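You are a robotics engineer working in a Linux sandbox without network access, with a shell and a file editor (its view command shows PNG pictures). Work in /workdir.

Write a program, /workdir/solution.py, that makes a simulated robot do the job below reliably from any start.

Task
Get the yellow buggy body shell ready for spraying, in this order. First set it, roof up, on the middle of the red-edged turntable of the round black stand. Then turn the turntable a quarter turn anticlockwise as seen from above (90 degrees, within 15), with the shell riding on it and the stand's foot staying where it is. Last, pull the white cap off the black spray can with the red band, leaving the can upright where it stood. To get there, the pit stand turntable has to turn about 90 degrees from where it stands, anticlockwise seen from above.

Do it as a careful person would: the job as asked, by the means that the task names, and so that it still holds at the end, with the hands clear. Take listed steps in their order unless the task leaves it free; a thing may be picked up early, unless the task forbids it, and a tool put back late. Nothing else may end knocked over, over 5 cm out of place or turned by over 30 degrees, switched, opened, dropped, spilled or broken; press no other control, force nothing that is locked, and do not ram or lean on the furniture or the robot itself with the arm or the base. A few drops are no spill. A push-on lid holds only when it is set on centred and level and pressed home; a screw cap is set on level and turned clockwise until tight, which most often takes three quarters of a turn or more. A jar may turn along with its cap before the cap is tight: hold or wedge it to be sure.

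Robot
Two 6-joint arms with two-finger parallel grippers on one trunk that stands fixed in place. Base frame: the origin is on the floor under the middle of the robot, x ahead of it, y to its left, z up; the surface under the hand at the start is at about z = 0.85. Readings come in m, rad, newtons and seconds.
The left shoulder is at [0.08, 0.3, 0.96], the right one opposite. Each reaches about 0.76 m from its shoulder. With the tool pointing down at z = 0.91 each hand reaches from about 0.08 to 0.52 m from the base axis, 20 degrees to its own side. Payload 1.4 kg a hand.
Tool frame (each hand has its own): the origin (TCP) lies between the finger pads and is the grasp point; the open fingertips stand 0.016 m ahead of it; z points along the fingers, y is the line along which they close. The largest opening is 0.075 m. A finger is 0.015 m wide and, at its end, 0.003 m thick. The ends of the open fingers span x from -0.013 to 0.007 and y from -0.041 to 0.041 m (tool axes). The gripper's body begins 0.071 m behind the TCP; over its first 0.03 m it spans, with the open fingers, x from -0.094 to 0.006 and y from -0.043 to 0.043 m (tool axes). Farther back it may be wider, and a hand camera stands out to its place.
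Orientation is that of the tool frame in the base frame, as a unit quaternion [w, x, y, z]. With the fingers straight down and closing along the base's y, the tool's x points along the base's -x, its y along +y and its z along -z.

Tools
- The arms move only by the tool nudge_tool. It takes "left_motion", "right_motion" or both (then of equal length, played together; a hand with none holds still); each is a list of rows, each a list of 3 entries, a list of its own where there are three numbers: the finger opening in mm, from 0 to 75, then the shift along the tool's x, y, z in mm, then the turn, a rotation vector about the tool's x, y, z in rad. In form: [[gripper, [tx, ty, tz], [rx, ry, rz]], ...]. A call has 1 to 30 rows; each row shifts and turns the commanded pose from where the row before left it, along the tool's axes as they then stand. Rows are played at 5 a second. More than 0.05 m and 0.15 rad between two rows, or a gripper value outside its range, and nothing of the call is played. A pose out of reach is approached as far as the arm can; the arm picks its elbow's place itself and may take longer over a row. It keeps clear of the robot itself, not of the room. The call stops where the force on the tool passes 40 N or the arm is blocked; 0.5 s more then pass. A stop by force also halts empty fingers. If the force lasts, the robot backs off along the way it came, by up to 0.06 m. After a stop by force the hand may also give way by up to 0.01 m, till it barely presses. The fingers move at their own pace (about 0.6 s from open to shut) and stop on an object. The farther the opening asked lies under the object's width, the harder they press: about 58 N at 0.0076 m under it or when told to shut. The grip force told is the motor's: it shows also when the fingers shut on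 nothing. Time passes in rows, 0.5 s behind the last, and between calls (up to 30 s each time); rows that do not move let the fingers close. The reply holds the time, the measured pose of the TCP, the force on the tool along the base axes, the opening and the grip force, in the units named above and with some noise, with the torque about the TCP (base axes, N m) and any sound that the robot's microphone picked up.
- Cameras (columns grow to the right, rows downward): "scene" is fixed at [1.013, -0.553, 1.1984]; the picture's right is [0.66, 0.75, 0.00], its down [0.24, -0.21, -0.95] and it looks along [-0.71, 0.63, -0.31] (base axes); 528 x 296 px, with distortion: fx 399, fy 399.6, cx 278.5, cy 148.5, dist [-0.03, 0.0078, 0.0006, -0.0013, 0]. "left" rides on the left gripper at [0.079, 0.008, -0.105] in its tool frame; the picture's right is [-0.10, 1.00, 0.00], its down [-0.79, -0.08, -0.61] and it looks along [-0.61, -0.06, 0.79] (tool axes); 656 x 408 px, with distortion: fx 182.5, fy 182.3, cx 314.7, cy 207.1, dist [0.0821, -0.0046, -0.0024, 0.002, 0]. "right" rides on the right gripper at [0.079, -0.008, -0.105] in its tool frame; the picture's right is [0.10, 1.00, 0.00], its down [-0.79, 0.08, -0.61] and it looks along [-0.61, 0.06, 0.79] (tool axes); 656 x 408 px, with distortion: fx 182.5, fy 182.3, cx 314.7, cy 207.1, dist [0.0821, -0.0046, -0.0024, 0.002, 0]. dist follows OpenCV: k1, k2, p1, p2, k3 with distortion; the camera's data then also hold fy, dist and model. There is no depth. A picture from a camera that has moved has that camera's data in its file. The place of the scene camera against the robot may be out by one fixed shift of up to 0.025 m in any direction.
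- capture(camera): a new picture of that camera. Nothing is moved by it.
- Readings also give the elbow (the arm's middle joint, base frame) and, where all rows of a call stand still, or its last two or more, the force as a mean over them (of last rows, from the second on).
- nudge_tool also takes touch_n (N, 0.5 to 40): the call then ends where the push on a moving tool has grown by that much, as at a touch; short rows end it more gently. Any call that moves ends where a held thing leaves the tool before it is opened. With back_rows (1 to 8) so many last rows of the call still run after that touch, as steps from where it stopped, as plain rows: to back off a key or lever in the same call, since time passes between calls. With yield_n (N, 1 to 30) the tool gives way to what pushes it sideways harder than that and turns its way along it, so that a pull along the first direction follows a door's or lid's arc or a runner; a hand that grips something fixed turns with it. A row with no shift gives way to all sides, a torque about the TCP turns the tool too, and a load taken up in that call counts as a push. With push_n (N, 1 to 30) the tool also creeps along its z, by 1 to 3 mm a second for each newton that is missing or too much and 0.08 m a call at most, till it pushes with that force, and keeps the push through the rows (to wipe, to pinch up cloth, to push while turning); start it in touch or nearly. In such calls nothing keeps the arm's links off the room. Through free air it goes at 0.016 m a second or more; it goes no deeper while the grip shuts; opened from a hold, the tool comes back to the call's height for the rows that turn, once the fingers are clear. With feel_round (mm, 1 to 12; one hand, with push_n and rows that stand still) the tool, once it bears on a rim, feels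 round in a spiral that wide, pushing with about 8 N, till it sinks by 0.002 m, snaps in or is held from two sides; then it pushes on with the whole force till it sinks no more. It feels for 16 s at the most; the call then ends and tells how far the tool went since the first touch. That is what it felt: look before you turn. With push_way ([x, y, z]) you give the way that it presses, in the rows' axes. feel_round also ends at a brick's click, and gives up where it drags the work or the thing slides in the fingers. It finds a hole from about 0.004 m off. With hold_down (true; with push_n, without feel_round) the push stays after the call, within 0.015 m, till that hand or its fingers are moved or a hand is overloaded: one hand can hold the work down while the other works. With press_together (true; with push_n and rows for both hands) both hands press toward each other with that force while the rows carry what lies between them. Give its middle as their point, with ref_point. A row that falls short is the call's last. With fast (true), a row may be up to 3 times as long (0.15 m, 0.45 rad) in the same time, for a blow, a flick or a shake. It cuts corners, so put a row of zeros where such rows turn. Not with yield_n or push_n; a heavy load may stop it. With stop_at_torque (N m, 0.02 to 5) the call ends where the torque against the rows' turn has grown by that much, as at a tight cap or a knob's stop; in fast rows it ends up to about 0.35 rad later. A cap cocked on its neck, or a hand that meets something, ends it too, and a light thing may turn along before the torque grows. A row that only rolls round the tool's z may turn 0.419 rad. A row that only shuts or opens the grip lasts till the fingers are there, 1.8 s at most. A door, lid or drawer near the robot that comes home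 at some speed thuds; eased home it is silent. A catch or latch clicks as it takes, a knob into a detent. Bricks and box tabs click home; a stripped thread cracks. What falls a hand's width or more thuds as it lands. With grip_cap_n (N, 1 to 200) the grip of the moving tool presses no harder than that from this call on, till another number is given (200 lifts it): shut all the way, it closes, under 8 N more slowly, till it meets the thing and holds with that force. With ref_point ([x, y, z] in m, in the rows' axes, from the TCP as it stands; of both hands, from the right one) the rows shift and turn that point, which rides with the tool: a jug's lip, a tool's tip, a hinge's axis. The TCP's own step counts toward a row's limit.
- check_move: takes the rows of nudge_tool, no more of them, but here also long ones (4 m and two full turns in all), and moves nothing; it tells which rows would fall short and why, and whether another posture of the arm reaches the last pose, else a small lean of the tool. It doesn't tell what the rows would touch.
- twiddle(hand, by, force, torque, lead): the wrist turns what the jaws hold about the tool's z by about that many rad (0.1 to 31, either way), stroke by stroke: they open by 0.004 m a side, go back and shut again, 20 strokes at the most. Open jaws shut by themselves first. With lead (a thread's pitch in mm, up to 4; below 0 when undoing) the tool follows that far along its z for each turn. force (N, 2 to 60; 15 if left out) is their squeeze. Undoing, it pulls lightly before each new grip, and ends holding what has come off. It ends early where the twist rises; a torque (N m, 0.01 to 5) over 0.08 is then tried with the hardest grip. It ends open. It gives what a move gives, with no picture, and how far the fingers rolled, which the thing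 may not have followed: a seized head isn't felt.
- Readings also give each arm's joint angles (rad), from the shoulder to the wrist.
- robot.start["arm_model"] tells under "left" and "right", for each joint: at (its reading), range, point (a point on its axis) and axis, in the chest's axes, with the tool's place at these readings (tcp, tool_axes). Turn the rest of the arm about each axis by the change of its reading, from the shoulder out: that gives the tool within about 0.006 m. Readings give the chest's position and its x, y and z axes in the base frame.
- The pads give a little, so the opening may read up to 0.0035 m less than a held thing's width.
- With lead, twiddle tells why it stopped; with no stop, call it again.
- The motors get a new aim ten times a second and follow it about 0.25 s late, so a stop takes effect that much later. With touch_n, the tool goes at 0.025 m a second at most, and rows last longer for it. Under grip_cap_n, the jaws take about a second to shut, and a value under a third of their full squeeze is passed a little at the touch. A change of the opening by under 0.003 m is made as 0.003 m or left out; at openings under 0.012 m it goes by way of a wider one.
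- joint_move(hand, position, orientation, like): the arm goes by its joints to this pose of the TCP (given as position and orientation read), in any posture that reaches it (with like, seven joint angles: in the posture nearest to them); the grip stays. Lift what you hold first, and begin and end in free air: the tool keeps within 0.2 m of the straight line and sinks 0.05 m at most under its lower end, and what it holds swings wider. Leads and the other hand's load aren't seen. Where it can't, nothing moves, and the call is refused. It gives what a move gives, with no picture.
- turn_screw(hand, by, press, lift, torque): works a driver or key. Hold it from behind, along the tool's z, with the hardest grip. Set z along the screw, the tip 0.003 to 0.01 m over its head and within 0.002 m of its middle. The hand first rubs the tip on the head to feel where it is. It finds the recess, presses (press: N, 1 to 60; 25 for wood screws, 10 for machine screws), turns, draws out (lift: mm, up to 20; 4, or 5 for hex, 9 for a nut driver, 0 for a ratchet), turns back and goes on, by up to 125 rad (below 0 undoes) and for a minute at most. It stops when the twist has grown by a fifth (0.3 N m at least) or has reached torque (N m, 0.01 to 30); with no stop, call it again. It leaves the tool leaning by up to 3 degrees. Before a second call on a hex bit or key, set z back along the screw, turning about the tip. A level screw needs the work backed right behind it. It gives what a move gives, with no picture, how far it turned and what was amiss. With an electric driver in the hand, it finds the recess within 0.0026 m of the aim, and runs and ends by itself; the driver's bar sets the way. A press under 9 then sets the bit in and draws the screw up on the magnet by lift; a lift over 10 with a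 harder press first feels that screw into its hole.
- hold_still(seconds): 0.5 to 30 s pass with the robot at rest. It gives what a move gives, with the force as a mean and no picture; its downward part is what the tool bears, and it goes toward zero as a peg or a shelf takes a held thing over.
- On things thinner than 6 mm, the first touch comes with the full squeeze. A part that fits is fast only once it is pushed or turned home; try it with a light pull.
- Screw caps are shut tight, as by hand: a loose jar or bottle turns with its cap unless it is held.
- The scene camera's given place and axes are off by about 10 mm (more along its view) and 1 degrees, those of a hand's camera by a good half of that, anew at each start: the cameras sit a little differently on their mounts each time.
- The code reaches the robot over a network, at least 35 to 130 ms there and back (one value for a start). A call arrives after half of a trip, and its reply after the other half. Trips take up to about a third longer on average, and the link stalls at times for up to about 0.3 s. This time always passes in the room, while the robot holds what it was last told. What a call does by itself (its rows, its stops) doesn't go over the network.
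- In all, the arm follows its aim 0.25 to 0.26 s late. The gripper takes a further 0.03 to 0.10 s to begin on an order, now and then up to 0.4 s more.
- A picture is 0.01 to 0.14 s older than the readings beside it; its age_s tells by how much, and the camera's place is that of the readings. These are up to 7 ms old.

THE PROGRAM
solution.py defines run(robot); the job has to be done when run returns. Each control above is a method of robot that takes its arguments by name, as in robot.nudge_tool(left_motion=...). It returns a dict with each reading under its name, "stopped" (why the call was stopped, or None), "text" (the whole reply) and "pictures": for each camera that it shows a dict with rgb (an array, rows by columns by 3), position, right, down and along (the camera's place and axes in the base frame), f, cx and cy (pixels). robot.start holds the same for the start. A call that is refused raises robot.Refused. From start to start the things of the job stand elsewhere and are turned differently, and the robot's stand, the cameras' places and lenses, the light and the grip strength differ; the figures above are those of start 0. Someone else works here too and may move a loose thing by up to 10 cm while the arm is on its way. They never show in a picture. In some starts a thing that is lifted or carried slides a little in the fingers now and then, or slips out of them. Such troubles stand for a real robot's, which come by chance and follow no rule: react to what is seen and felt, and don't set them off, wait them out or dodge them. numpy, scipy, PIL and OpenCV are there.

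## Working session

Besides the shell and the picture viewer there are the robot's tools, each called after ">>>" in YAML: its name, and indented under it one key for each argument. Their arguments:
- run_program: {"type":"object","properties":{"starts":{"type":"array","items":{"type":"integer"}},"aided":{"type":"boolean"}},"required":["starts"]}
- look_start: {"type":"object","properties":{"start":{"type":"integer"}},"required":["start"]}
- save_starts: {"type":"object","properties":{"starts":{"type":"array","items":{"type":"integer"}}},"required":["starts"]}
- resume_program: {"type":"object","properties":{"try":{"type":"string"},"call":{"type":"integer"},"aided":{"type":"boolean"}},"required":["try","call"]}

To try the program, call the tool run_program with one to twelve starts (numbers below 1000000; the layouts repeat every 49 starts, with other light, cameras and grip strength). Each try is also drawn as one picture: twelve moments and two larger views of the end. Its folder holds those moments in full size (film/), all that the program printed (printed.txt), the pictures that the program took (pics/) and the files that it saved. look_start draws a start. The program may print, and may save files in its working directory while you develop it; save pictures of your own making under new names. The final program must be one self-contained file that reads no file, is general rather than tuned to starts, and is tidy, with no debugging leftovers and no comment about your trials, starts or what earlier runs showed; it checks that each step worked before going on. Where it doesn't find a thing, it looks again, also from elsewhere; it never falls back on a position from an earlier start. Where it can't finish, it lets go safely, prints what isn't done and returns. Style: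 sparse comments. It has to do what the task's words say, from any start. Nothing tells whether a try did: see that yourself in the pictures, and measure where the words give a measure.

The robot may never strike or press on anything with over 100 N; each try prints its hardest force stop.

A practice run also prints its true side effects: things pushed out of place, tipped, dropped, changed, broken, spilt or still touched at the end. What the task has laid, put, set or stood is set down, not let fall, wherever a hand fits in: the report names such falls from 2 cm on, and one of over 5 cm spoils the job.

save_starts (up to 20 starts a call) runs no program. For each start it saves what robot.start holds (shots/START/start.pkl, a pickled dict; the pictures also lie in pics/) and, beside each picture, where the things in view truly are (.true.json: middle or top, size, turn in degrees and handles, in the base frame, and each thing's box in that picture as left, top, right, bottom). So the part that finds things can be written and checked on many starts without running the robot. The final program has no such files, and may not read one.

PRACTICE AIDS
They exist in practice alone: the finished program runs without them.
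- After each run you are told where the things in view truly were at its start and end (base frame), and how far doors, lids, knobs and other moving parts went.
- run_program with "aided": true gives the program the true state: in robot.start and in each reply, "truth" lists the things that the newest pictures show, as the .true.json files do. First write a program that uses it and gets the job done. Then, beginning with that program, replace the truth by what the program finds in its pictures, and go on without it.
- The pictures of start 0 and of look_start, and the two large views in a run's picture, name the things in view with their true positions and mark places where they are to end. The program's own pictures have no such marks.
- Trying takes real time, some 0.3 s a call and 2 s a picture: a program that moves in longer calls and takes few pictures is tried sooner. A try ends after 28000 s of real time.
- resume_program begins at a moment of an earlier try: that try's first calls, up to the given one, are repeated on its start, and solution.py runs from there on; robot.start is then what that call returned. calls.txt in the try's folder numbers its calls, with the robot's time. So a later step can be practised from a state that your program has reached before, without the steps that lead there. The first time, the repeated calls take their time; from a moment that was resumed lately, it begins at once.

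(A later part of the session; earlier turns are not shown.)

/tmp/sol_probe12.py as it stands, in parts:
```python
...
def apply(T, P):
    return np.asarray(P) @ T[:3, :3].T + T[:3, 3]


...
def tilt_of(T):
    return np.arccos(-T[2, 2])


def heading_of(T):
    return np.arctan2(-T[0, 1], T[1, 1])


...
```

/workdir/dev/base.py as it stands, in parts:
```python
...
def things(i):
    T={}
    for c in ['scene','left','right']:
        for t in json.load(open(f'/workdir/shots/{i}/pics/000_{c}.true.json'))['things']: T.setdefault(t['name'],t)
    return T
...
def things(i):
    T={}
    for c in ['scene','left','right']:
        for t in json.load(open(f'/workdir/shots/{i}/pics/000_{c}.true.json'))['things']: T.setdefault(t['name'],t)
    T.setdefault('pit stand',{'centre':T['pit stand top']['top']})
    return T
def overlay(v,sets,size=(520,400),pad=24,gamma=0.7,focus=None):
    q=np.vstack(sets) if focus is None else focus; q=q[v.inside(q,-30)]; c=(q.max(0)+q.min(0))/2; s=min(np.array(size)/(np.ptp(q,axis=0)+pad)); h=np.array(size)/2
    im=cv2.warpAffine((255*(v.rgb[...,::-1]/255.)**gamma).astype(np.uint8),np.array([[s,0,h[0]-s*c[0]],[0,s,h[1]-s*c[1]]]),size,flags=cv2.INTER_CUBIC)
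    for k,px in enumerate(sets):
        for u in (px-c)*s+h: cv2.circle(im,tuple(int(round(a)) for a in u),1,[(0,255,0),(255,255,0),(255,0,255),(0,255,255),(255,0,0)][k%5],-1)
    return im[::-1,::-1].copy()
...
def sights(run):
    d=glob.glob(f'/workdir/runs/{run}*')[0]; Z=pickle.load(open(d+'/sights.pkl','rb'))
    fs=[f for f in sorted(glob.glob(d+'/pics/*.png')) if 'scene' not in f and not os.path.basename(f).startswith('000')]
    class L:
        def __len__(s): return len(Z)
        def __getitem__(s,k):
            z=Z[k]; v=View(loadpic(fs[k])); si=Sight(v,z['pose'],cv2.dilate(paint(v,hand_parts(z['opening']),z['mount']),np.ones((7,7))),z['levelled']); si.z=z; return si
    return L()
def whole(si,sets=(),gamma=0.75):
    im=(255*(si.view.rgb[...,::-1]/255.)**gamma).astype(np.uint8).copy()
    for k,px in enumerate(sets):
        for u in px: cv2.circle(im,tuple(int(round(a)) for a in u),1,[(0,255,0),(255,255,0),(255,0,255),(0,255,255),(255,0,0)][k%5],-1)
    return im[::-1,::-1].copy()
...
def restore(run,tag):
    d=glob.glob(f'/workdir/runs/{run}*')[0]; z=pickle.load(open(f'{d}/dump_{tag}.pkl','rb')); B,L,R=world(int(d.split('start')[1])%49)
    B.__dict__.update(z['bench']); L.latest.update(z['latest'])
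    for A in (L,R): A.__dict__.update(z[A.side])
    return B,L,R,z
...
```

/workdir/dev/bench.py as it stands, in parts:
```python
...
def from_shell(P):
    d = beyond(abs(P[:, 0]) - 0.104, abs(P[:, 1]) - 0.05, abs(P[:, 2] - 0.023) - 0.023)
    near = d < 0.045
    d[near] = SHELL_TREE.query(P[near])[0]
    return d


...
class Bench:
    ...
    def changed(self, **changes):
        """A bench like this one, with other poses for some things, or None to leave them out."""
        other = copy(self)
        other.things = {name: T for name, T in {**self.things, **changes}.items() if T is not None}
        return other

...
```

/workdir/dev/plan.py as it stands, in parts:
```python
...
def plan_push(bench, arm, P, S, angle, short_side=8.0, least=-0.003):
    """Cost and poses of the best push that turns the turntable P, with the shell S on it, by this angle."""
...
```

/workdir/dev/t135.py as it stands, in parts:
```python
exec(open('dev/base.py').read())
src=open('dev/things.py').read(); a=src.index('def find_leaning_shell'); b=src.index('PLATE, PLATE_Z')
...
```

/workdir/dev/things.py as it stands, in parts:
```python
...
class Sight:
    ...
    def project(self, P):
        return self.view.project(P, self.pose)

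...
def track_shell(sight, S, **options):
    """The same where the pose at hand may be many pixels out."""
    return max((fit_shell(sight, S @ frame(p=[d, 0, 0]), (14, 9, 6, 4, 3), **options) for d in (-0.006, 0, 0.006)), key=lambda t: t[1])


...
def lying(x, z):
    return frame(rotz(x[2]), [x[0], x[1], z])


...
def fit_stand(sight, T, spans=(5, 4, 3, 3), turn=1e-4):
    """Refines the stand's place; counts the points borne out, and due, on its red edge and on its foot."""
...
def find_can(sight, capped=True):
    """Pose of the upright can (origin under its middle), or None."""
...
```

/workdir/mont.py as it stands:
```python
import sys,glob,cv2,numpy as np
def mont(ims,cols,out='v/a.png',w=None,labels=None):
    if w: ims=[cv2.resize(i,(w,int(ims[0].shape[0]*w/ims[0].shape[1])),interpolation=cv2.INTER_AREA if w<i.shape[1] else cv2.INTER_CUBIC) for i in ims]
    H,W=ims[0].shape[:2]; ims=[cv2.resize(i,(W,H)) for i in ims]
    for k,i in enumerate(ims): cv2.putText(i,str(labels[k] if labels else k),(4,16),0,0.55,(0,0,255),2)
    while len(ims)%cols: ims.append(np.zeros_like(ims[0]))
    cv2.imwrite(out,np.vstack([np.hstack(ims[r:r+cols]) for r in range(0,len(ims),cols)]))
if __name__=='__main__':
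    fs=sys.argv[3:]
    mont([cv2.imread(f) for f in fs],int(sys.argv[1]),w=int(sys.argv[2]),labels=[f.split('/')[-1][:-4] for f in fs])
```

View /workdir/v/a.png

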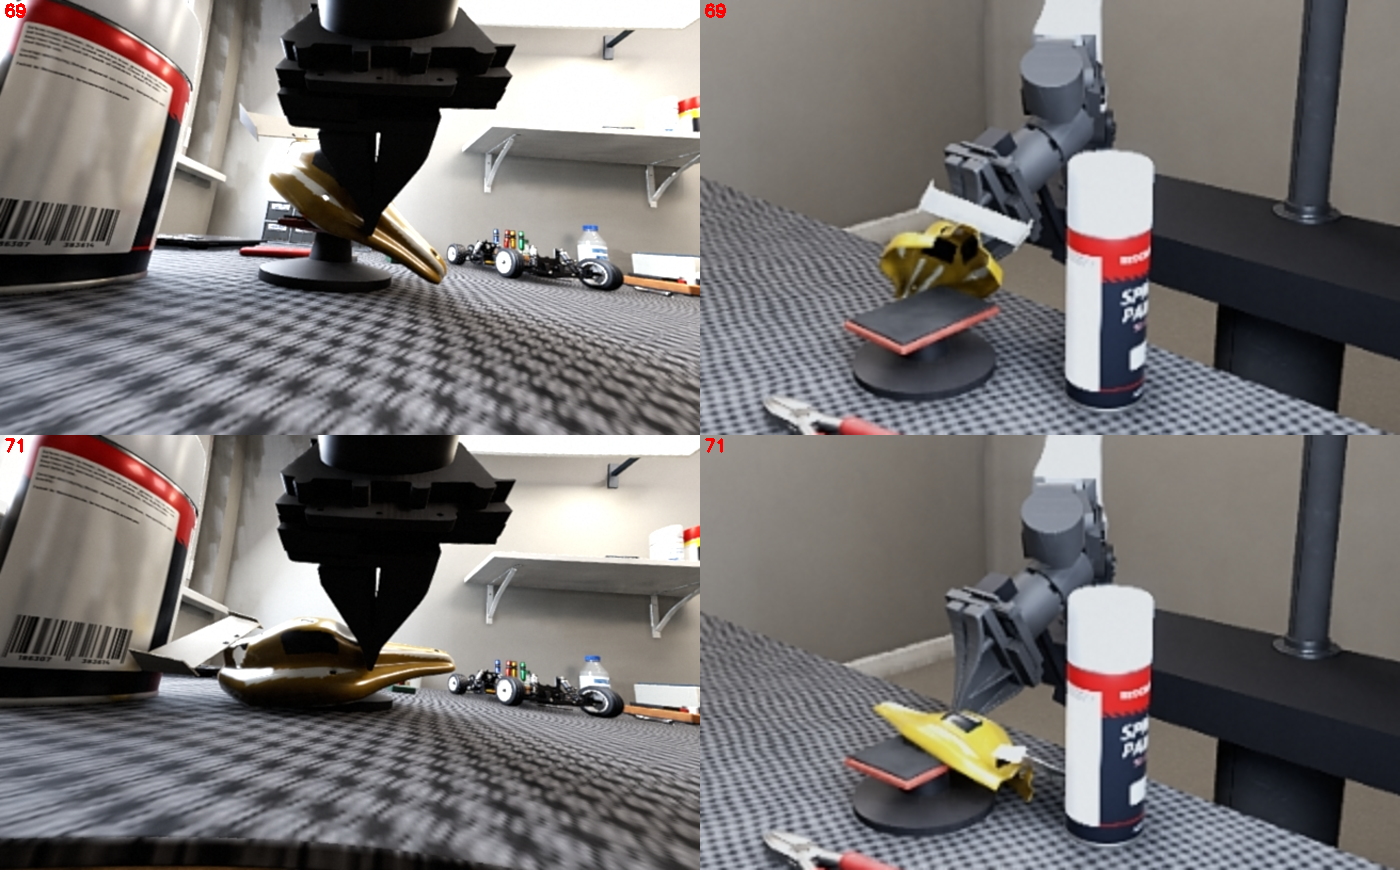

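```bash
cd /workdir && export OMP_NUM_THREADS=1 && cat > t140.py <<'EOF'
exec(open('dev/base.py').read())
B,L,R,z=restore('060_start2019',1)
Z=sights('060_start2019'); si=Z[12]
S=lying([0.5636,-0.0603,np.radians(-131)],TABLE+PAD_Z); P=lying([0.572,-0.0489,np.radians(-0.7)],TABLE)
B.things['shell']=S; B.things['stand']=P; B.things['can']=lying([0.4979,0.0746,0],TABLE)
F,share=track_shell(si,S); print(share,(F-S)[:3,3]*1000,np.degrees(yaw(inv(S)@F)))
Q,c=fit_stand(si,P); print((Q-P)[:3,3]*1000,c)
for C in ([0.4979,0.0746,0],[0.501,0.094,0],None):
    b=B.changed(can=None if C is None else lying(C,TABLE))
    for arm in (R,L):
        cost,path=plan_push(b,arm,P,S,np.radians(87.8)); print(C,arm.side,cost)
        if path:
            for T in path:
                balls=arm.balls(T,0)
                print('   ',np.degrees([tilt_of(T),heading_of(T),np.arctan2(*(T-P)[1::-1,3])]).round(), 'gap',round(1000*b.gap(balls,stand=None,shell=None),1))
            balls=arm.balls(path[0],0); g=from_shell(apply(inv(S),balls[:,:3]))-balls[:,3]; print('   graze entry',g.min()*1000,balls[g.argmin()])
mont([overlay(si.view,[si.project(apply(S,OUTLINES['shell'])),si.project(apply(P,OUTLINES['stand']))],size=(900,600)),overlay(si.view,[si.project(apply(F,OUTLINES['shell'])),si.project(apply(Q,OUTLINES['stand']))],size=(900,600))],2,w=800)
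EOF
python t140.py; cat dev/body.py dev/hand.py; grep -n "def from_shell" -A22 dev/*.py | cut -c1-200
```

```text
0.6403508771929824 [-2.9616  3.3357  0.5479] -0.39877205211334943
[-1.7951  5.4884 -0.2828] [[ 9 18]
 [16 18]]
[0.4979, 0.0746, 0] right 72.03475470823464
    [  60.   -4. -159.] gap 13.9
    [  60.   -4. -163.] gap 13.9
    [  60.   11. -148.] gap 13.9
    [  60.   26. -134.] gap 13.9
    [  60.   41. -119.] gap 13.9
    [  60.   56. -104.] gap 13.9
    [ 60.  71. -89.] gap 13.9
    [ 60.  71. -77.] gap 13.9
    [ 60.  71. -72.] gap 13.9
   graze entry 1.141637950208252 [ 0.5068 -0.0808  0.9026  0.0013]
[0.4979, 0.0746, 0] left inf
[0.501, 0.094, 0] right 7.141729482798294
    [ 52.  11. 135.] gap 11.4
    [ 52.  11. 134.] gap 19.5
    [ 52.  -4. 155.] gap 26.7
    [ 52.  -4. 167.] gap 31.8
    [ 52.  -4. 179.] gap 31.8
    [  52.   11. -166.] gap 31.8
    [  52.   26. -151.] gap 31.8
    [  52.   41. -136.] gap 31.8
    [  52.   41. -137.] gap 31.8
   graze entry 16.842652991707627 [0.5313 0.0044 0.9009 0.0013]
[0.501, 0.094, 0] left 6.8052538818213435
    [ 52.  -4. 141.] gap 12.1
    [ 52.  -4. 139.] gap 16.0
    [ 52.  -4. 155.] gap 31.8
    [ 52.  -4. 167.] gap 31.8
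    [ 52.  -4. 179.] gap 31.8
    [  52.   -4. -169.] gap 31.8
    [  52.   -4. -156.] gap 31.8
    [  52.   -4. -144.] gap 31.8
    [  52.   -4. -143.] gap 31.8
   graze entry 18.48176767049153 [ 0.5228 -0.0024  0.9009  0.0013]
None right 5.728316658969703
    [ 52. -19. 140.] gap 31.8
    [ 52. -19. 141.] gap 31.8
    [ 52. -19. 153.] gap 31.8
    [ 52. -19. 165.] gap 31.8
    [ 52.  -4. 179.] gap 31.8
    [  52.   11. -166.] gap 31.8
    [  52.   26. -151.] gap 31.8
    [  52.   41. -136.] gap 31.8
    [  52.   41. -137.] gap 31.8
   graze entry 18.85006056750777 [ 0.5221 -0.0025  0.9009  0.0013]
None left 5.960130420129557
    [ 52. -34. 137.] gap 31.8
    [ 52. -34. 138.] gap 31.8
    [ 52. -34. 150.] gap 31.8
    [ 52. -19. 165.] gap 31.8
    [ 52.  -4. 179.] gap 31.8
    [  52.   -4. -169.] gap 31.8
    [  52.   -4. -156.] gap 31.8
    [  52.   -4. -144.] gap 31.8
    [  52.   -4. -143.] gap 31.8
   graze entry 19.250890964982293 [ 0.5219 -0.0022  0.9009  0.0013]
def strung(a, b, gap):
    a, b = np.array(a, float), np.array(b, float)
    return a + (b - a) * np.linspace(0, 1, int(np.ceil(np.linalg.norm((b - a)[:3]) / gap)) + 1)[:, None]


def beads(*corners, gap=6):
    """Balls (x, y, z, radius, given in mm) along a line through these corners."""
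    return np.vstack([strung(a, b, gap) for a, b in zip(corners, corners[1:])]) / 1000


FINGER_BALLS = np.vstack([
    beads((-6, 1, 12, 1), (0, 1, 16, 1), (5, 1, 15, 1), (3, 4, -11, 4), gap=4),
    beads((3, 4, -11, 4), (0, 16, -50, 7)), beads((0, 3, -11, 3), (2, 4, -52, 4), gap=10),
    beads((-6, 1, 12, 1), (-37, 3, -23, 3), gap=4), beads((-37, 3, -23, 3), (-58, 4, -42, 4), (-88, 5, -53, 5)),
    beads((-14, 5, -14, 5), (-26, 10, -48, 11), gap=10)])
BODY_BALLS = np.vstack([beads((-2, y, -69, 10), (-84, y, -69, 10), gap=14) for y in (-38, -13, 13, 38)]
                       + [beads((-44, 0, -95, 31), (-44, 0, -175, 31), gap=20), beads((-82, -12, -88, 14), (-82, 12, -88, 14), gap=12),
                          beads((-15, 0, -124, 6), (80, 0, -117, 9), gap=12), beads((84, -8, -112, 15), (84, 8, -112, 15), gap=16)])


def moved(T, balls):
    return np.column_stack([apply(T, balls[:, :3]), balls[:, 3]])


def hand_balls(T, opening):
    finger = FINGER_BALLS + [0, opening / 2, 0, 0]
    return moved(T, np.vstack([finger, finger * [1, -1, 1, 1], BODY_BALLS]))


def arm_balls(joints):
    _, elbow, pitch, wrist = joints
    motor = wrist + 0.065 * unit(wrist - pitch)
    u = np.linspace(0, 1, 7)[:, None]
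    return np.column_stack([np.vstack([elbow + (pitch - elbow) * u, pitch + (motor - pitch) * u]), np.full(14, 0.04)])
FINGER = np.array([[6.5, 1.7, 16.0], [5.1, 7.7, -11.0], [6.1, 22.9, -50.6], [7.6, 22.2, -57.2],
                   [0.5, 1.0, 17.3], [-7.3, 0.0, 12.6], [-38.9, 1.6, -23.0]]) / 1000
FINGER_EDGES = [(0, 1, 5, 1), (1, 2, 14, 1), (2, 3, 3, 1), (4, 5, 3, -1), (5, 6, 12, -1)]
FINGER_ROOT = np.array([[8, 0, -70], [8, 25, -70], [-70, 0, -62], [-70, 25, -66]]) / 1000


def box(x, y, z):
    return np.array([[a, b, c] for a in x for b in y for c in z], float)


def hand_parts(opening):
    """Convex pieces of a gripper, in its tool frame."""
    finger = np.vstack([FINGER, FINGER_ROOT]) + [0, opening / 2, 0]
    rail = box((-0.094, 0.008), (-0.055, 0.055), (-0.059, -0.1))
    motor = box((-0.08, -0.008), (-0.036, 0.036), (-0.1, -0.17))
    return [finger, finger * [1, -1, 1], rail, motor]


def paint(view, parts, pose, mask=None, zoom=1):
    if mask is None:
        mask = np.zeros(view.size[::-1] * zoom, np.uint8)
    for P in parts:
        px = (view.project(P, pose) + 0.5) * zoom - 0.5
        cv2.fillConvexPoly(mask, cv2.convexHull(np.round(px * 8).astype(np.int32)), 1, shift=3)
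    return mask


def finger_outline(view, opening, mount):
    P, D = [], []
    for s in (1, -1):
        for a, b, n, way in FINGER_EDGES:
            d = FINGER[b] - FINGER[a]
            P.append((FINGER[a] + d * (np.arange(n)[:, None] + 0.5) / n + [0, opening / 2, 0]) * [1, s, 1])
            D.append(np.tile(d * [s, 1, s] * way, (n, 1)))
    P, D = np.vstack(P), np.vstack(D)
    px = view.project(P, mount)
    along = view.project(P + 0.01 * D, mount) - px
    return P, px, along[:, ::-1] * [1, -1] / np.linalg.norm(along, axis=1, keepdims=True)


def fit_mount(shots, mount):
    """Where the camera really sits on the hand, from the outline of the open fingers in its pictures."""
    dark = [-np.log(cv2.GaussianBlur(v.rgb.astype(np.float32).mean(2), (0, 0), 0.5) + 12) for v, _ in shots]
    g = np.arange(-0.02, 0.0201, 0.002)
    shifts = np.stack(np.meshgrid(g, g, g), -1).reshape(-1, 3)
    score = 0
    for (view, opening), image in zip(shots, dark):
        P, _, n = finger_outline(view, opening, mount)
        px = view.project(P - shifts[:, None], mount)
        score += np.clip(sample(image, px - 2.5 * n) - sample(image, px + 2.5 * n), -0.3, 0.6).mean(1)
    x = np.r_[shifts[score.argmax()], 0, 0, 0]
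    for span in (5, 4, 3, 3):
        found = []
        for (view, opening), image in zip(shots, dark):
            P, px, n = finger_outline(view, opening, nudge(mount, x))
            d, height = find_edges(image, px, n, span, 1.0)
            found.append((P, px + n * d[:, None], n, np.clip(height / 0.5, 0, 1)))
        P, goal, n, w = (np.concatenate(a) for a in zip(*found))
        x, r = fit_step(lambda x: view.project(P, nudge(mount, x)), x, goal, n, w, [0.006] * 3 + [0.006] * 3, 1.0)
    return nudge(mount, x), np.mean((abs(r) < 1) & (w > 0.3))
dev/bench.py:34:def from_shell(P):
dev/bench.py-35-    d = beyond(abs(P[:, 0]) - 0.104, abs(P[:, 1]) - 0.05, abs(P[:, 2] - 0.023) - 0.023)
dev/bench.py-36-    near = d < 0.045
dev/bench.py-37-    d[near] = SHELL_TREE.query(P[near])[0]
dev/bench.py-38-    return d
dev/bench.py-39-
dev/bench.py-40-
dev/bench.py-41-SHAPES = {"shell": from_shell, "stand": from_stand, "foot": from_foot,
dev/bench.py-42-          "can": partial(from_post, radius=CAN_RADIUS, top=CAP_Z[1]), "cap": partial(from_post, radius=CAN_RADIUS, top=CAP_HEIGHT)}
dev/bench.py-43-
dev/bench.py-44-
dev/bench.py-45-def outline(name, T):
dev/bench.py-46-    P = apply(T, OUTLINES[name])
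dev/bench.py-47-    return np.column_stack([P, np.zeros(len(P))])
dev/bench.py-48-
dev/bench.py-49-
dev/bench.py-50-def ball_gap(A, B):
dev/bench.py-51-    return (cdist(A[:, :3], B[:, :3]) - A[:, 3:] - B[:, 3]).min()
dev/bench.py-52-
dev/bench.py-53-
dev/bench.py-54-class Bench:
dev/bench.py-55-    """What is known of the bench: the poses of the things on it and where its mat lies bare."""
dev/bench.py-56-
--
dev/bench_c10.py:30:def from_shell(P):
dev/bench_c10.py-31-    d = beyond(abs(P[:, 0]) - 0.104, abs(P[:, 1]) - 0.05, abs(P[:, 2] - 0.023) - 0.023)
dev/bench_c10.py-32-    near = d < 0.045
dev/bench_c10.py-33-    d[near] = SHELL_TREE.query(P[near])[0]
dev/bench_c10.py-34-    return d
dev/bench_c10.py-35-
dev/bench_c10.py-36-
dev/bench_c10.py-37-SHAPES = {"shell": from_shell, "stand": lambda P: np.minimum(from_foot(P), from_plate(P)), "foot": from_foot,
dev/bench_c10.py-38-          "can": partial(from_post, radius=CAN_RADIUS, top=CAP_Z[1]), "cap": partial(from_post, radius=CAN_RADIUS, top=CAP_HEIGHT)}
dev/bench_c10.py-39-
dev/bench_c10.py-40-
dev/bench_c10.py-41-def outline(name, T):
dev/bench_c10.py-42-    P = apply(T, OUTLINES[name])
dev/bench_c10.py-43-    return np.column_stack([P, np.zeros(len(P))])
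dev/bench_c10.py-44-
dev/bench_c10.py-45-
dev/bench_c10.py-46-def ball_gap(A, B):
dev/bench_c10.py-47-    return (cdist(A[:, :3], B[:, :3]) - A[:, 3:] - B[:, 3]).min()
dev/bench_c10.py-48-
dev/bench_c10.py-49-
dev/bench_c10.py-50-class Bench:
dev/bench_c10.py-51-    """What is known of the bench: the poses of the things on it and where its mat lies bare."""
dev/bench_c10.py-52-
```

View /workdir/v/a.png

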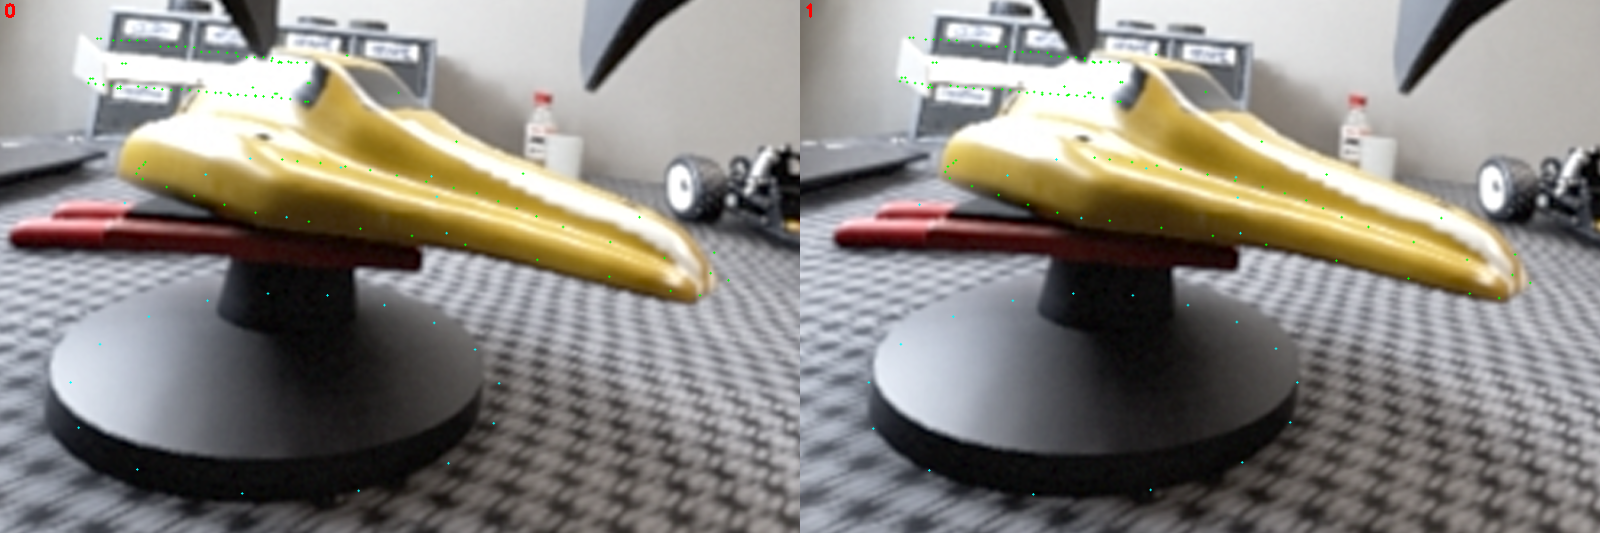

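```bash
cd /workdir && export OMP_NUM_THREADS=1 && sed -n '/^CAN_RADIUS/,$p' dev/things.py | head -120; cat > t141.py <<'EOF'
exec(open('dev/base.py').read())
Z=sights('060_start2019'); ims=[]
for k in (5,11):
    si=Z[k]; C=lying([0.501,0.094,0],TABLE); F=find_can(si)
    print(F); ims.append(whole(si,[si.project(apply(C,OUTLINES['can']))]+([] if F is None else [si.project(apply(F,OUTLINES['can']))])))
mont(ims,2,w=800)
EOF
python t141.py
```

```text
CAN_RADIUS, BODY_RADIUS = 0.033, 0.0323
BAND_Z, CAP_Z = (0.1335, 0.1442), (0.147, 0.199)


def can_side(sight, T, sign, low, high, count=8):
    """Points on one side of the can's outline between two heights."""
    eye, radius = apply(inv(T), sight.pose[:3, 3])[:2], CAN_RADIUS if low > CAP_Z[0] else BODY_RADIUS
    out = rotz(sign * np.arccos(min(radius / np.linalg.norm(eye), 0.99))) @ unit([*eye, 0])
    return out * radius + np.outer(np.linspace(low, high, count), UP), np.tile(out, (count, 1)), np.tile(UP, (count, 1))


def fit_can(sight, T, lean=0.005, spans=(6, 4, 3), capped=True):
    """Refines the can's pose; also counts the points borne out: band and foot, then two sides each of band, body and cap."""
    band, foot = circle(BODY_RADIUS, BAND_Z[1]), circle(BODY_RADIUS, 0.0042)
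    red, dark = partial(find_edges, sight.red / 0.4), partial(find_edges, -sight.gray / 1.2)
    line = partial(find_line, np.log(sight.view.rgb.astype(np.float32) + 20) / 0.5)
    beside = lambda px, n, span: red(px, n, min(span, 6))
    stretches = [(0.012, 0.045), (0.05, 0.085), (0.09, 0.125), (0.153, 0.19)][:3 + capped]
    middle, eye = frame(p=BAND_Z[0] * UP), apply(inv(T), sight.pose[:3, 3])
    fine = max(1.5, 0.5 / np.linalg.norm(eye[:2]) - 0.5)

    def features(M, span):
        T = M @ inv(middle)
        found = [(band, UP, red, facing(sight, T, band) > 0.25), (foot, None, dark, (facing(sight, T, foot) > 0.4) & (eye[2] > 0.06))]
        found += [(can_side(sight, T, s, BAND_Z[0] + 0.001, BAND_Z[1] - 0.002), None, beside, True) for s in (1, -1)]
        if span <= fine:  # a wider search would catch the edges of the label
            found += [(can_side(sight, T, s, *z), None, line, True) for z in stretches for s in (1, -1)]
        return [((shape[0] - middle[:3, 3], *shape[1:]), *rest) for shape, *rest in found]

    M, good, kind = fit_edges(sight, T @ middle, features, (0.01, 0.01, 0.2 * lean + 0.001, lean, lean, 1e-4), (*spans, fine, 1.5))
    return M @ inv(middle), np.bincount(kind[good], minlength=12)


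def track_can(sight, C, capped=True):
    """Pose of the can from close by, where glare may hide one side of its band; or None."""
    side = unit(np.cross(UP, C[:3, 3] - sight.pose[:3, 3]))
    fits = [fit_can(sight, shifted(C, d * side), 0.02, (14, 9, 6, 4, 3, 3), capped) for d in (0, -0.006, 0.006, -0.012, 0.012)]
    T, counts = max(fits, key=lambda fit: fit[1].sum() + min(fit[1][2::2].sum(), fit[1][3::2].sum()))
    return T if counts[0] >= 6 and min(counts[2::2].sum(), counts[3::2].sum()) >= 6 and counts.sum() >= 32 else None


def white_cap(sight, T):
    cap = circle(CAN_RADIUS, np.mean(CAP_Z))
    colour = np.median(sample(sight.view.rgb, sight.project(apply(T, cap[0][facing(sight, T, cap) > 0.5]))), axis=0)
    return colour.min() > max(50, 0.65 * colour.max())


def find_can(sight, capped=True):
    """Pose of the upright can (origin under its middle), or None."""
    x, y = np.arange(0.2, 0.85, 0.003), np.arange(-0.45, 0.5, 0.003)
    C = np.dstack([*np.meshgrid(x, y, indexing="ij"), np.full((len(x), len(y)), TABLE)])
    to = (sight.pose[:3, 3] - C) * [1, 1, 0]
    far = np.linalg.norm(to, axis=-1, keepdims=True)
    to /= far + 1e-9
    side = np.cross(UP, to)
    red = sight.red * (sight.hidden == 0)
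    at = lambda a, r, z: sample(red, sight.project(C + r * (np.cos(a) * to + np.sin(a) * side) + UP * z))
    score = sum(at(a, CAN_RADIUS, BAND_Z[1] - 0.003) + at(a, CAN_RADIUS, BAND_Z[0] + 0.003)
                - at(a, CAN_RADIUS, BAND_Z[1] + 0.006) - at(a, CAN_RADIUS, 0.1) for a in np.linspace(-1.1, 1.1, 5)) / 10
    score -= sum(at(s * 1.45, CAN_RADIUS + 0.005, np.mean(BAND_Z)) for s in (1, -1)) / 4
    score[far[..., 0] < 0.06] = 0
    for i, j in peaks(score, 6, 4):
        if score[i, j] > 0.3:
            T, counts = fit_can(sight, frame(p=C[i, j]), capped=capped)
            sides = min(np.maximum(counts[2:4], counts[10:12]).min(), counts[2:4].max())
            whole = sight.shows(sight.project(apply(T, circle(CAN_RADIUS + 0.002, BAND_Z[0])[0]))).all()
            behind = sight.view.on_plane(sight.project(apply(T, np.outer(np.linspace(0, 0.14, 15), UP))), TABLE, sight.pose)
            solid = sample(sight.bare, on_map(behind)).sum() < 2
            outlined = counts[0] >= 8 and counts[1:].sum() >= 22 and (sides >= 3 or counts[4:10].sum() >= 40)
            if outlined and whole and solid and (not capped or white_cap(sight, T)):
                return T
    return None
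[[ 1.      0.     -0.0009  0.4979]
 [ 0.      1.      0.      0.0746]
 [ 0.0009 -0.      1.      0.8492]
 [ 0.      0.      0.      1.    ]]
None
```

View /workdir/v/a.png

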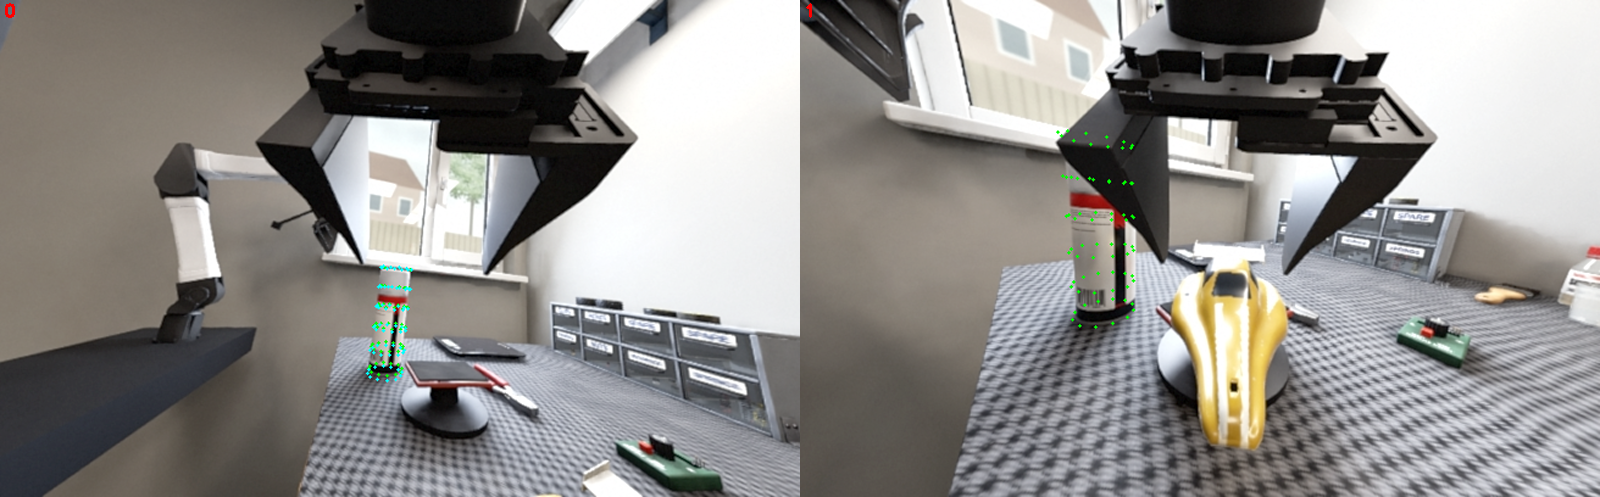

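```bash
cd /workdir && export OMP_NUM_THREADS=1 && for d in runs/060_start* runs/059_start* runs/05[0-8]_start*; do echo -n "$(basename $d): "; grep -hE "^(OFFSET|TRUE OFFSET|costs|  miss|  watch)" $d/log.txt 2>/dev/null | sed -E 's/  watch.*miss (\[[^]]*\]).*/w\1/; s/costs ([0-9]+|inf)[.0-9]* ([0-9]+|inf)[.0-9]* .*/c\1,\2/; s/OFFSET /O/; s/ +/ /g' | grep -v "^ miss" | tr '\n' ' ' | cut -c1-230; echo; done | grep -v ": $" | head -60; cat dev/dry.sh; cat dev/dry.py | head -90
```

```text
060_start2009: w[ 0.8 7.8 -1.8] O[-7. -1.6] c5,5 O[-8.9 -2.5] O[-8.1 -2.1] 

060_start2010: w[0.1 7.3 0.8] O[-6.6 -0.3] c6,8 O[-9.7 -1.9] O[-8.9 0.4] 

060_start2011: w[ 1. -3.2 -5.1] w[ 0.6 0.7 -1.9] O[-6.7 -0.1] c8,8 O[-7.5 -1. ] O[-7.5 -2.5] 

060_start2012: w[ 3.5 8.3 -1.5] w[-1. 4.6 -2.1] O[-6.4 -1.9] c5,4 O[-8. -2.9] O[-7.9 -2.6] 

060_start2013: w[-2.1 6. -1.3] O[-7.1 -0.8] c6,6 O[-8.5 -1.1] O[-8.5 -0.4] 

060_start2014: w[-2.6 7.3 -0.6] O[-17.6 -1.4] c5,5 O[-19.1 -1.9] O[-19.4 -2. ] 

060_start2016: w[ 1.4 8. -1.1] O[-7.3 -1.2] c5,5 O[-8.9 -2.4] O[-8.7 -1.4] 

060_start2017: w[-1.3 5.9 -1.1] O[-9.2 -0.7] c6,7 O[-9.7 -1.4] O[-9.7 -1.3] 

060_start2018: w[-0. 7.3 -0.5] O[-7.3 -2.9] c3,3 O[-8.7 -2.6] O[-8.6 -3.1] 

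060_start2019: w[-5.1 6.4 -0.8] O[-14.1 -1.1] c71,inf 

060_start2020: w[ 3.2 5.8 -1.6] O[-10.8 1.9] c11,11 O[-12.6 0.1] O[-12.7 0.9] 

059_start1019: w[-4.4 7.3 -0.7] w[-0.7 5.9 -1.3] O[-8.5 -3.2] 

059_start1055: w[-1.7 6.4 -1.6] O[-0. -2.1] 

059_start235: w[-5.2 6.1 0.7] O[-4.9 1.7] 

059_start49: w[ 1.2 1.4 -0.6] O[-5.4 -1.7] 

059_start85: w[ 0.9 2.9 -0.9] O[-9.5 3.4] 

059_start88: w[-3.2 5.5 -0.8] O[-4.1 -2.8] 

#!/bin/bash
cd /workdir; export OMP_NUM_THREADS=1
python3 dev/dry.py $1 $2 $(seq 0 2 48) > /tmp/dry_a.txt 2>&1 & python3 dev/dry.py $1 $2 $(seq 1 2 47) > /tmp/dry_b.txt 2>&1; wait
cat /tmp/dry_a.txt /tmp/dry_b.txt | sort -n | sed 's/np.float64//g' > /tmp/dry_$1_$2.txt; grep -E "FAILED|room|gap|TROUBLE|Error|line" /tmp/dry_$1_$2.txt | cut -c1-330; echo "$(grep -c ' ok ' /tmp/dry_$1_$2.txt) ok"
"""Dry run of the whole job with perfect sight: finds plans and routes that fail. usage: dry.py SEED MOVE STARTS"""
exec(open('dev/base.py').read())
import traceback
LOG=[]
def say(*a): LOG.append(' '.join(map(str,a)))
def st(*a): pass
dbg_drop=dbg_spot=dbg_watch=dbg_offset=dbg_push=dbg_can=lambda *a:None
def dbg_dump(job): pass
exec(open('dev/job.py').read().replace("print('TROUBLE', trouble)","pass"))
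class Rob(Fake):
    class Refused(Exception): pass
class S_:
    levelled=True
    def __init__(s,arm): s.pose=arm.pose()@arm.mount; s.view=arm.lens
    def cover(s,*a): pass
    def project(s,P): return s.view.project(P,s.pose)
    def shows(s,px,m=3): return s.view.inside(px,m)
track_shell=lambda sight,S,**k:(S,1.)
fit_stand=lambda sight,T,*a,**k:(T,np.array([[20,20],[15,15]]))
fit_plate=lambda sight,T,*a,**k:(T,.9,100)
tail_offset=lambda *a:0
track_can=lambda sight,C,capped=True:C
CUR={}
def put(arm,T):
    x,y,z,w=Rotation.from_matrix(T[:3,:3]).as_quat(); arm.latest[arm.side+'_orientation']=[w,x,y,z]; arm.latest[arm.side+'_position']=T[:3,3].copy()
def send(self,commands,step=.02,turn=.08,rest=0,**o):
    job=CUR['job']; poses=[self.command]
    for T in commands: poses+=spaced(poses[-1],T,max(step,.012),turn)
    who=[f.name for f in traceback.extract_stack() if f.filename=='<string>' and f.name in Job.__dict__][-2:]
    for T in poses[1:]:
        put(self,T); room=self.kin.solve(T)[1]
        if room<CUR['room'][0]: CUR['room']=(round(room,3),self.side,who,[f.lineno for f in traceback.extract_stack() if f.filename=='<string>' and f.name in Job.__dict__][-1],T[:3,3].round(3),round(np.degrees(tilt_of(T))))
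        if 'travel' in who or 'survey' in who:
            b=self.balls(self.pose(),self.opening()); load=job.loads.get(self.side)
            g=min(CUR['B'].changed(**job.things).gap(b,**({load[0]:None} if load else {})),ball_gap(b,self.other.balls(self.other.pose(),self.other.opening())))
            if g<CUR['gap'][0]: CUR['gap']=(round(g,3),self.side,who)
    self.command=poses[-1]; CUR['t']+=.2*(len(poses)+rest)+.5; self.latest['stopped']=None; self.latest['text']=''
    w=self.grip/1000
    if w==0:
        if 'pinch_shell' in who: w=.044
        elif 'take' in who: w=.064
        elif self.opening()<.07: w=self.opening()
    self.latest[self.side+'_opening']=w
Arm.send=send
def look(self,arm,calibrate=False): CUR['looks']+=1; rebare(self); return S_(arm)
def rebare(job):
    B=CUR['B']; b=job.bench; b.left_end=B.left_end
    if CUR['looks']<=2 or True:
        t=B.changed(**job.things); t.eyes={**B.eyes,**b.eyes}; m=CUR['mat'].copy()
        for n in t.things:
            if n!='cap' and n not in [l[0] for l in job.loads.values()]: m&=~t.footprint(n,.006,True)
        b.bare|=m
Job.look=look
def spot(self,sight,name):
    T=self.things.get(name,CUR['B'].things[name])
    if not sight.shows(sight.project(apply(T,OUTLINES[name]))).mean()>.8: return False
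    self.things[name]=T; self.bench.eyes[name]=sight.pose[:3,3]; return True
Job.spot=spot
Bench.note=lambda *a,**k:None
def pop_cap(self):
    self.cap_off=True; self.right.send([raised(self.right.command,.02)])
Job.pop_cap=pop_cap
def layout(i,seed,move):
    rng=np.random.default_rng(seed*1000+i); B,_,_=world(i); s=B.things['stand'][:3,3]
    X,Y=CELLS[...,0]-s[0],CELLS[...,1]-s[1]; rect=lambda x0,x1,y0,y1:(X>x0)&(X<x1)&(Y>y0)&(Y<y1)
    mat=rect(-.175,.3,-.65,.39)&~rect(.135,1,-.5,-.27)&~rect(.09,.16,-.04,.15)&~rect(.13,1,.17,1)&~rect(.18,1,-.14,-.085)
    moved=''
    for name in ([] if move=='-' else [rng.choice(move.split(','))]):
        for _ in range(200):
            a=rng.uniform(0,2*np.pi); d=rng.uniform(.03,.1)*np.array([np.cos(a),np.sin(a),0]); T=shifted(B.things[name],d)@frame(rotz(rng.normal(0,.2)))
            if name=='can': T=frame(p=T[:3,3])
            o=outline(name,T); o2=np.vstack([o,*[o+[*e,0,0] for e in .01*SIDES]])
            if sample(mat.astype(np.uint8),on_map(o2[:,:3])).all() and B.things_gap(o,**{name:None})>.02: B.things[name]=T; moved=f'{name}{(d[:2]*100).round()}'; break
    return B,mat,rng,moved
def dry(i,seed,move):
    B,mat,rng,moved=layout(i,seed,move); del LOG[:]
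    job=Job(Rob(i)); CUR.update(job=job,B=B,mat=mat,room=(9,),gap=(9,),t=0,looks=0); job.left.latest['time_s']=0
    for A in (job.left,job.right):
        A.dbg=(0,0); A.offsets=np.zeros(7); A.shift=np.zeros(3); T0=A.pose(); A.offsets=rng.normal(0,1,7)*READING_SPREAD[:7]; A.shift=np.array([*(T0-A.pose())[:2,3],rng.normal(-.001,.002)])
    t=time.time(); res='ok'
    try:
        for step in (job.survey,job.set_shell,job.turn_plate,job.pull_cap,job.restore_can,job.review):
            job.attempt(step,2)
        job.park(job.left); job.park(job.right)
    except Failed as e: res=f'FAILED {step.__name__}: {e} @'+'/'.join(f.name for f in traceback.extract_tb(e.__traceback__)[3:])
    notes=[l[:60] for l in LOG if l.startswith(('TROUBLE','SHIFT','plan None'))]
    print(i,moved,res,f'{CUR["t"]:.0f}s cpu {time.time()-t:.0f}',*(['room',CUR['room']] if CUR['room'][0]<.0 else []),*(['gap',CUR['gap']] if CUR['gap'][0]<.003 else []),notes or '',flush=True)
    return job
if __name__=='__main__':
    for i in ([int(a) for a in sys.argv[3:]]): dry(i,int(sys.argv[1]),sys.argv[2])
```

```bash
cd /workdir && export OMP_NUM_THREADS=1 && sed -n 1,45p runs/060_start2014/log.txt | grep -v "look " | cut -c1-170; grep -n "can\|took\|SHIFT" runs/060_start2012/log.txt | grep -v look | cut -c1-170 | head -50
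```

```text
===== the bench is not surveyed 0.0
  spot can [0.469  0.0886 0.85  ] 0.0 
  spot can [0.4607 0.0923 0.8521] -0.0 
  spot stand [ 0.5644 -0.048   0.8502] 0.2 
  spot shell [ 0.5775 -0.2677  0.85  ] -171.2 
===== the shell is not set on the turntable 17.5
  spot stand [ 0.5653 -0.0531  0.8494] 2.9 
  spot can [0.4622 0.0893 0.8482] -0.0 
  spot shell [ 0.5825 -0.2677  0.85  ] -171.6 
plan [  53. -127.] None
  spot stand [ 0.5715 -0.049   0.8498] 0.6 
follow share 0.74 shift [0.9 2.  1.2] 0.3
  spot shell [ 0.5818 -0.2698  0.85  ] -171.2 
pinched dz -4.0 right t 47.5 p [ 0.5929 -0.2686  0.8885] lead [ 0.4 -0.3 -3.5] F [-2.8  0.4  1.1] op 0.0445 
skimmed 5.3 right t 51.3 p [ 0.5396 -0.2237  0.8937] lead [1.1 3.3 8.3] F [ 7.7 -2.1 -0.3] op 0.0445 
  watch op 0.0445 share 0.74 [[19, 35], [18, 19]] stand [-0.   0.2] miss [-2.6  7.3 -0.6] [-0.9  1.1 -0.6] 
  miss [ 7.7 -0.3 -0.5]
above [ 0.3 -0.2  5.3]
down2 [0.3 1.2 1.7]
  spot shell [ 0.5605 -0.0641  0.902 ] -127.8 
counts [[3, 5], [7, 10]] dyaw -4.0 match 0.67 92
  spot stand [ 0.5702 -0.0494  0.85  ] 2.9 
  spot can [0.4673 0.1133 0.8498] 0.0 
OFFSET [-17.6  -1.4]
===== the turntable is not turned 73.6
REST 90.0
costs 5.744111441040765 5.680331501303933 True
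push right [52. -4. -4. -4. -4. 11. 26. 26. 26. 26.]
  push err [-0.5  0.9 -0.3] F [-3.2 -2.1 -0.3] finger at 144.4
  push err [-0.2 -1.4 -0.3] F [ 5.7  7.2 -0.5] finger at 158.0
  push err [-0.6 -1.2 -0.1] F [ 2.5  2.8 -0.6] finger at 169.9
  push err [-0.3 -0.4 -0.2] F [ 3.5  3.1 -0.4] finger at -175.7
  push err [-0.6 -0.8 -0.8] F [-1.8  0.4 -0.4] finger at -161.2
  push err [ 0.  -0.8 -0.5] F [ 1.5  0.4 -1.3] finger at -149.4
  push err [ 1.9 -1.5  5.3] F [-5.1 -0.9 -0.8] finger at -137.6
3:  spot can [0.558  0.2188 0.8519] -0.0 
5:  spot can [0.563  0.2452 0.8496] 0.0 
11:  spot can [0.5487 0.2264 0.8507] 0.0 
26:  spot can [0.549  0.224  0.8511] -0.0 
48:  spot can MISS
72:  spot can MISS
90:  spot can [0.5517 0.2258 0.8519] -0.0 
93:===== the cap is not off the can 192.9
95:  spot can [0.5506 0.2267 0.8527] 0.0 
97:  spot can [0.5517 0.224  0.85  ] -0.0 
99:  spot can [0.5445 0.2223 0.8513] -0.0 
102:  spot can [0.5577 0.2274 0.85  ] 0.0 
105:  spot can [0.5573 0.2256 0.85  ] 0.0 
108:  spot can [0.5546 0.222  0.85  ] 0.0 
110:took left t 224.9 p [0.5548 0.2239 0.9631] lead [-0.7 -1.4 -3.5] F [0.9 0.7 0. ] op 0.065 
111:took right t 232.5 p [0.5551 0.2268 1.0313] lead [ 1.6  1.3 -8.5] F [-5.7 -4.7  0. ] op 0.0644 
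127:===== the can is not seen upright at its place 268.7
129:  spot can [0.5388 0.2074 0.8481] 0.0 
135:  spot can [0.5403 0.2049 0.8513] -0.0 
```

```bash
cd /workdir && sed -n 22,48p runs/060_start2014/calls.txt | tr '\n' ';'; cat > solution.py <<'EOF'
import numpy as np
def run(robot):
    s = robot.start
    print('pos', s['right_position'], s['right_opening'])
    robot.capture(camera='left')
    r = robot.capture(camera='scene')
    for t in r['truth']:
        if t['name'] in ('buggy body shell', 'pit stand turntable', 'red spray paint can'): print(t['name'], t['centre'], t.get('yaw'), t.get('tilt'), t.get('now'))
EOF
```

```text
22 44.1 s nudge_tool;23 47.5 s nudge_tool;24 51.3 s nudge_tool;25 53.3 s nudge_tool;26 54.5 s nudge_tool;27 56.9 s nudge_tool;28 57.0 s capture;29 58.2 s nudge_tool;30 58.2 s capture;31 59.8 s nudge_tool;32 60.6 s nudge_tool;33 61.4 s nudge_tool;34 62.1 s nudge_tool;35 63.3 s nudge_tool;36 64.1 s nudge_tool;37 65.7 s nudge_tool;38 67.1 s nudge_tool;39 71.3 s nudge_tool;40 73.6 s nudge_tool;41 73.7 s capture;42 80.0 s nudge_tool;43 80.0 s capture;44 81.7 s nudge_tool;45 82.8 s nudge_tool;46 83.6 s nudge_tool;47 85.0 s nudge_tool;48 85.8 s nudge_tool;
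```

>>> resume_program:
  try: "060_start2014"
  call: 30
  aided: true

```text
start 2014: the program ran to its end; ended at 58 s after 2 calls; force stops 0; side effects: shell is still touched; picture: runs/064_start2014/film.png
truly, at the start (base frame, m): buggy body shell middle [0.58, -0.271, 0.872], turned -82.0 degrees; pit stand top top [0.57, -0.05, 0.902], turned -90.0 degrees; pit stand turntable middle [0.57, -0.05, 0.897], turned to -0.0 degrees (shut 0.0, open 360.0); red spray paint can middle [0.465, 0.091, 0.939], turned -118.0 degrees; lid middle [0.465, 0.091, 1.023], turned -118.0 degrees; pit stand middle [0.57, -0.05, 0.871], turned -90.0 degrees; kitchen scale tare button middle [0.704, 0.185, 0.869], slid to -0.0 (shut 0.0, open 0.002); ribbed front wheel middle [0.738, -0.352, 0.877], turned -3.0 degrees; kitchen scale middle [0.79, 0.24, 0.859], turned -90.0 degrees; pliers middle [0.688, 0.008, 0.858], turned -84.0 degrees; servo tester switch middle [0.772, -0.161, 0.868], slid to 0.0 (shut 0.0, open 0.008); servo tester knob middle [0.789, -0.165, 0.872], turned to -0.0 degrees (shut -70.0, open 70.0); servo tester middle [0.79, -0.165, 0.86], turned -90.0 degrees
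truly, at the end (base frame, m): buggy body shell middle [0.558, -0.068, 0.939], turned -38.0 degrees; pit stand top top [0.57, -0.05, 0.902], turned -90.0 degrees; pit stand turntable middle [0.57, -0.05, 0.897], turned to -0.0 degrees (shut 0.0, open 360.0); red spray paint can middle [0.465, 0.091, 0.939], turned -118.0 degrees; pit stand middle [0.57, -0.05, 0.871], turned -90.0 degrees; lid middle [0.465, 0.091, 1.023], turned -118.0 degrees; pliers middle [0.688, 0.008, 0.858], turned -84.0 degrees; servo tester switch middle [0.772, -0.161, 0.868], slid to 0.0 (shut 0.0, open 0.008); servo tester knob middle [0.789, -0.165, 0.872], turned to -0.0 degrees (shut -70.0, open 70.0); servo tester middle [0.79, -0.165, 0.86], turned -90.0 degrees; kitchen scale tare button middle [0.704, 0.185, 0.869], slid to -0.0 (shut 0.0, open 0.002); ribbed front wheel middle [0.738, -0.352, 0.877], turned -3.0 degrees; front suspension arm middle [0.736, -0.386, 0.875], turned to -0.1 degrees (shut -2.0, open 11.0); kitchen scale middle [0.79, 0.24, 0.859], turned -90.0 degrees; front suspension arm middle [0.738, -0.463, 0.875], turned to -0.1 degrees (shut -2.0, open 11.0)
truly, parts that move: pit stand turntable turns from 0 (shut) to 360 (open) degrees: -0 at the start, -0 to -0 on the way, -0 at the end; kitchen scale tare button slides from 0 (shut) to 2 (open) mm: -0 at the start, -0 to -0 on the way, -0 at the end; servo tester switch slides from 0 (shut) to 8 (open) mm: 0 at the start, 0 to 0 on the way, 0 at the end; servo tester knob turns from -70 (shut) to 70 (open) degrees: -0 at the start, -0 to -0 on the way, -0 at the end; spur gear turns from 0 (shut) to 360 (open) degrees: -0 at the start, -0 to -0 on the way, -0 at the end; front suspension arm turns from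 -2 (shut) to 11 (open) degrees: -0.1 at the start, -0.1 to -0.1 on the way, -0.1 at the end; front suspension arm turns from -2 (shut) to 11 (open) degrees: -0.1 at the start, -0.1 to -0.1 on the way, -0.1 at the end
pos [0.5673, -0.0562, 0.9553] 0.0445
buggy body shell [0.558, -0.068, 0.939] -38.0 1 None
pit stand turntable [0.57, -0.05, 0.897] None None -0.0
red spray paint can [0.465, 0.091, 0.939] -118.0 0 None
```

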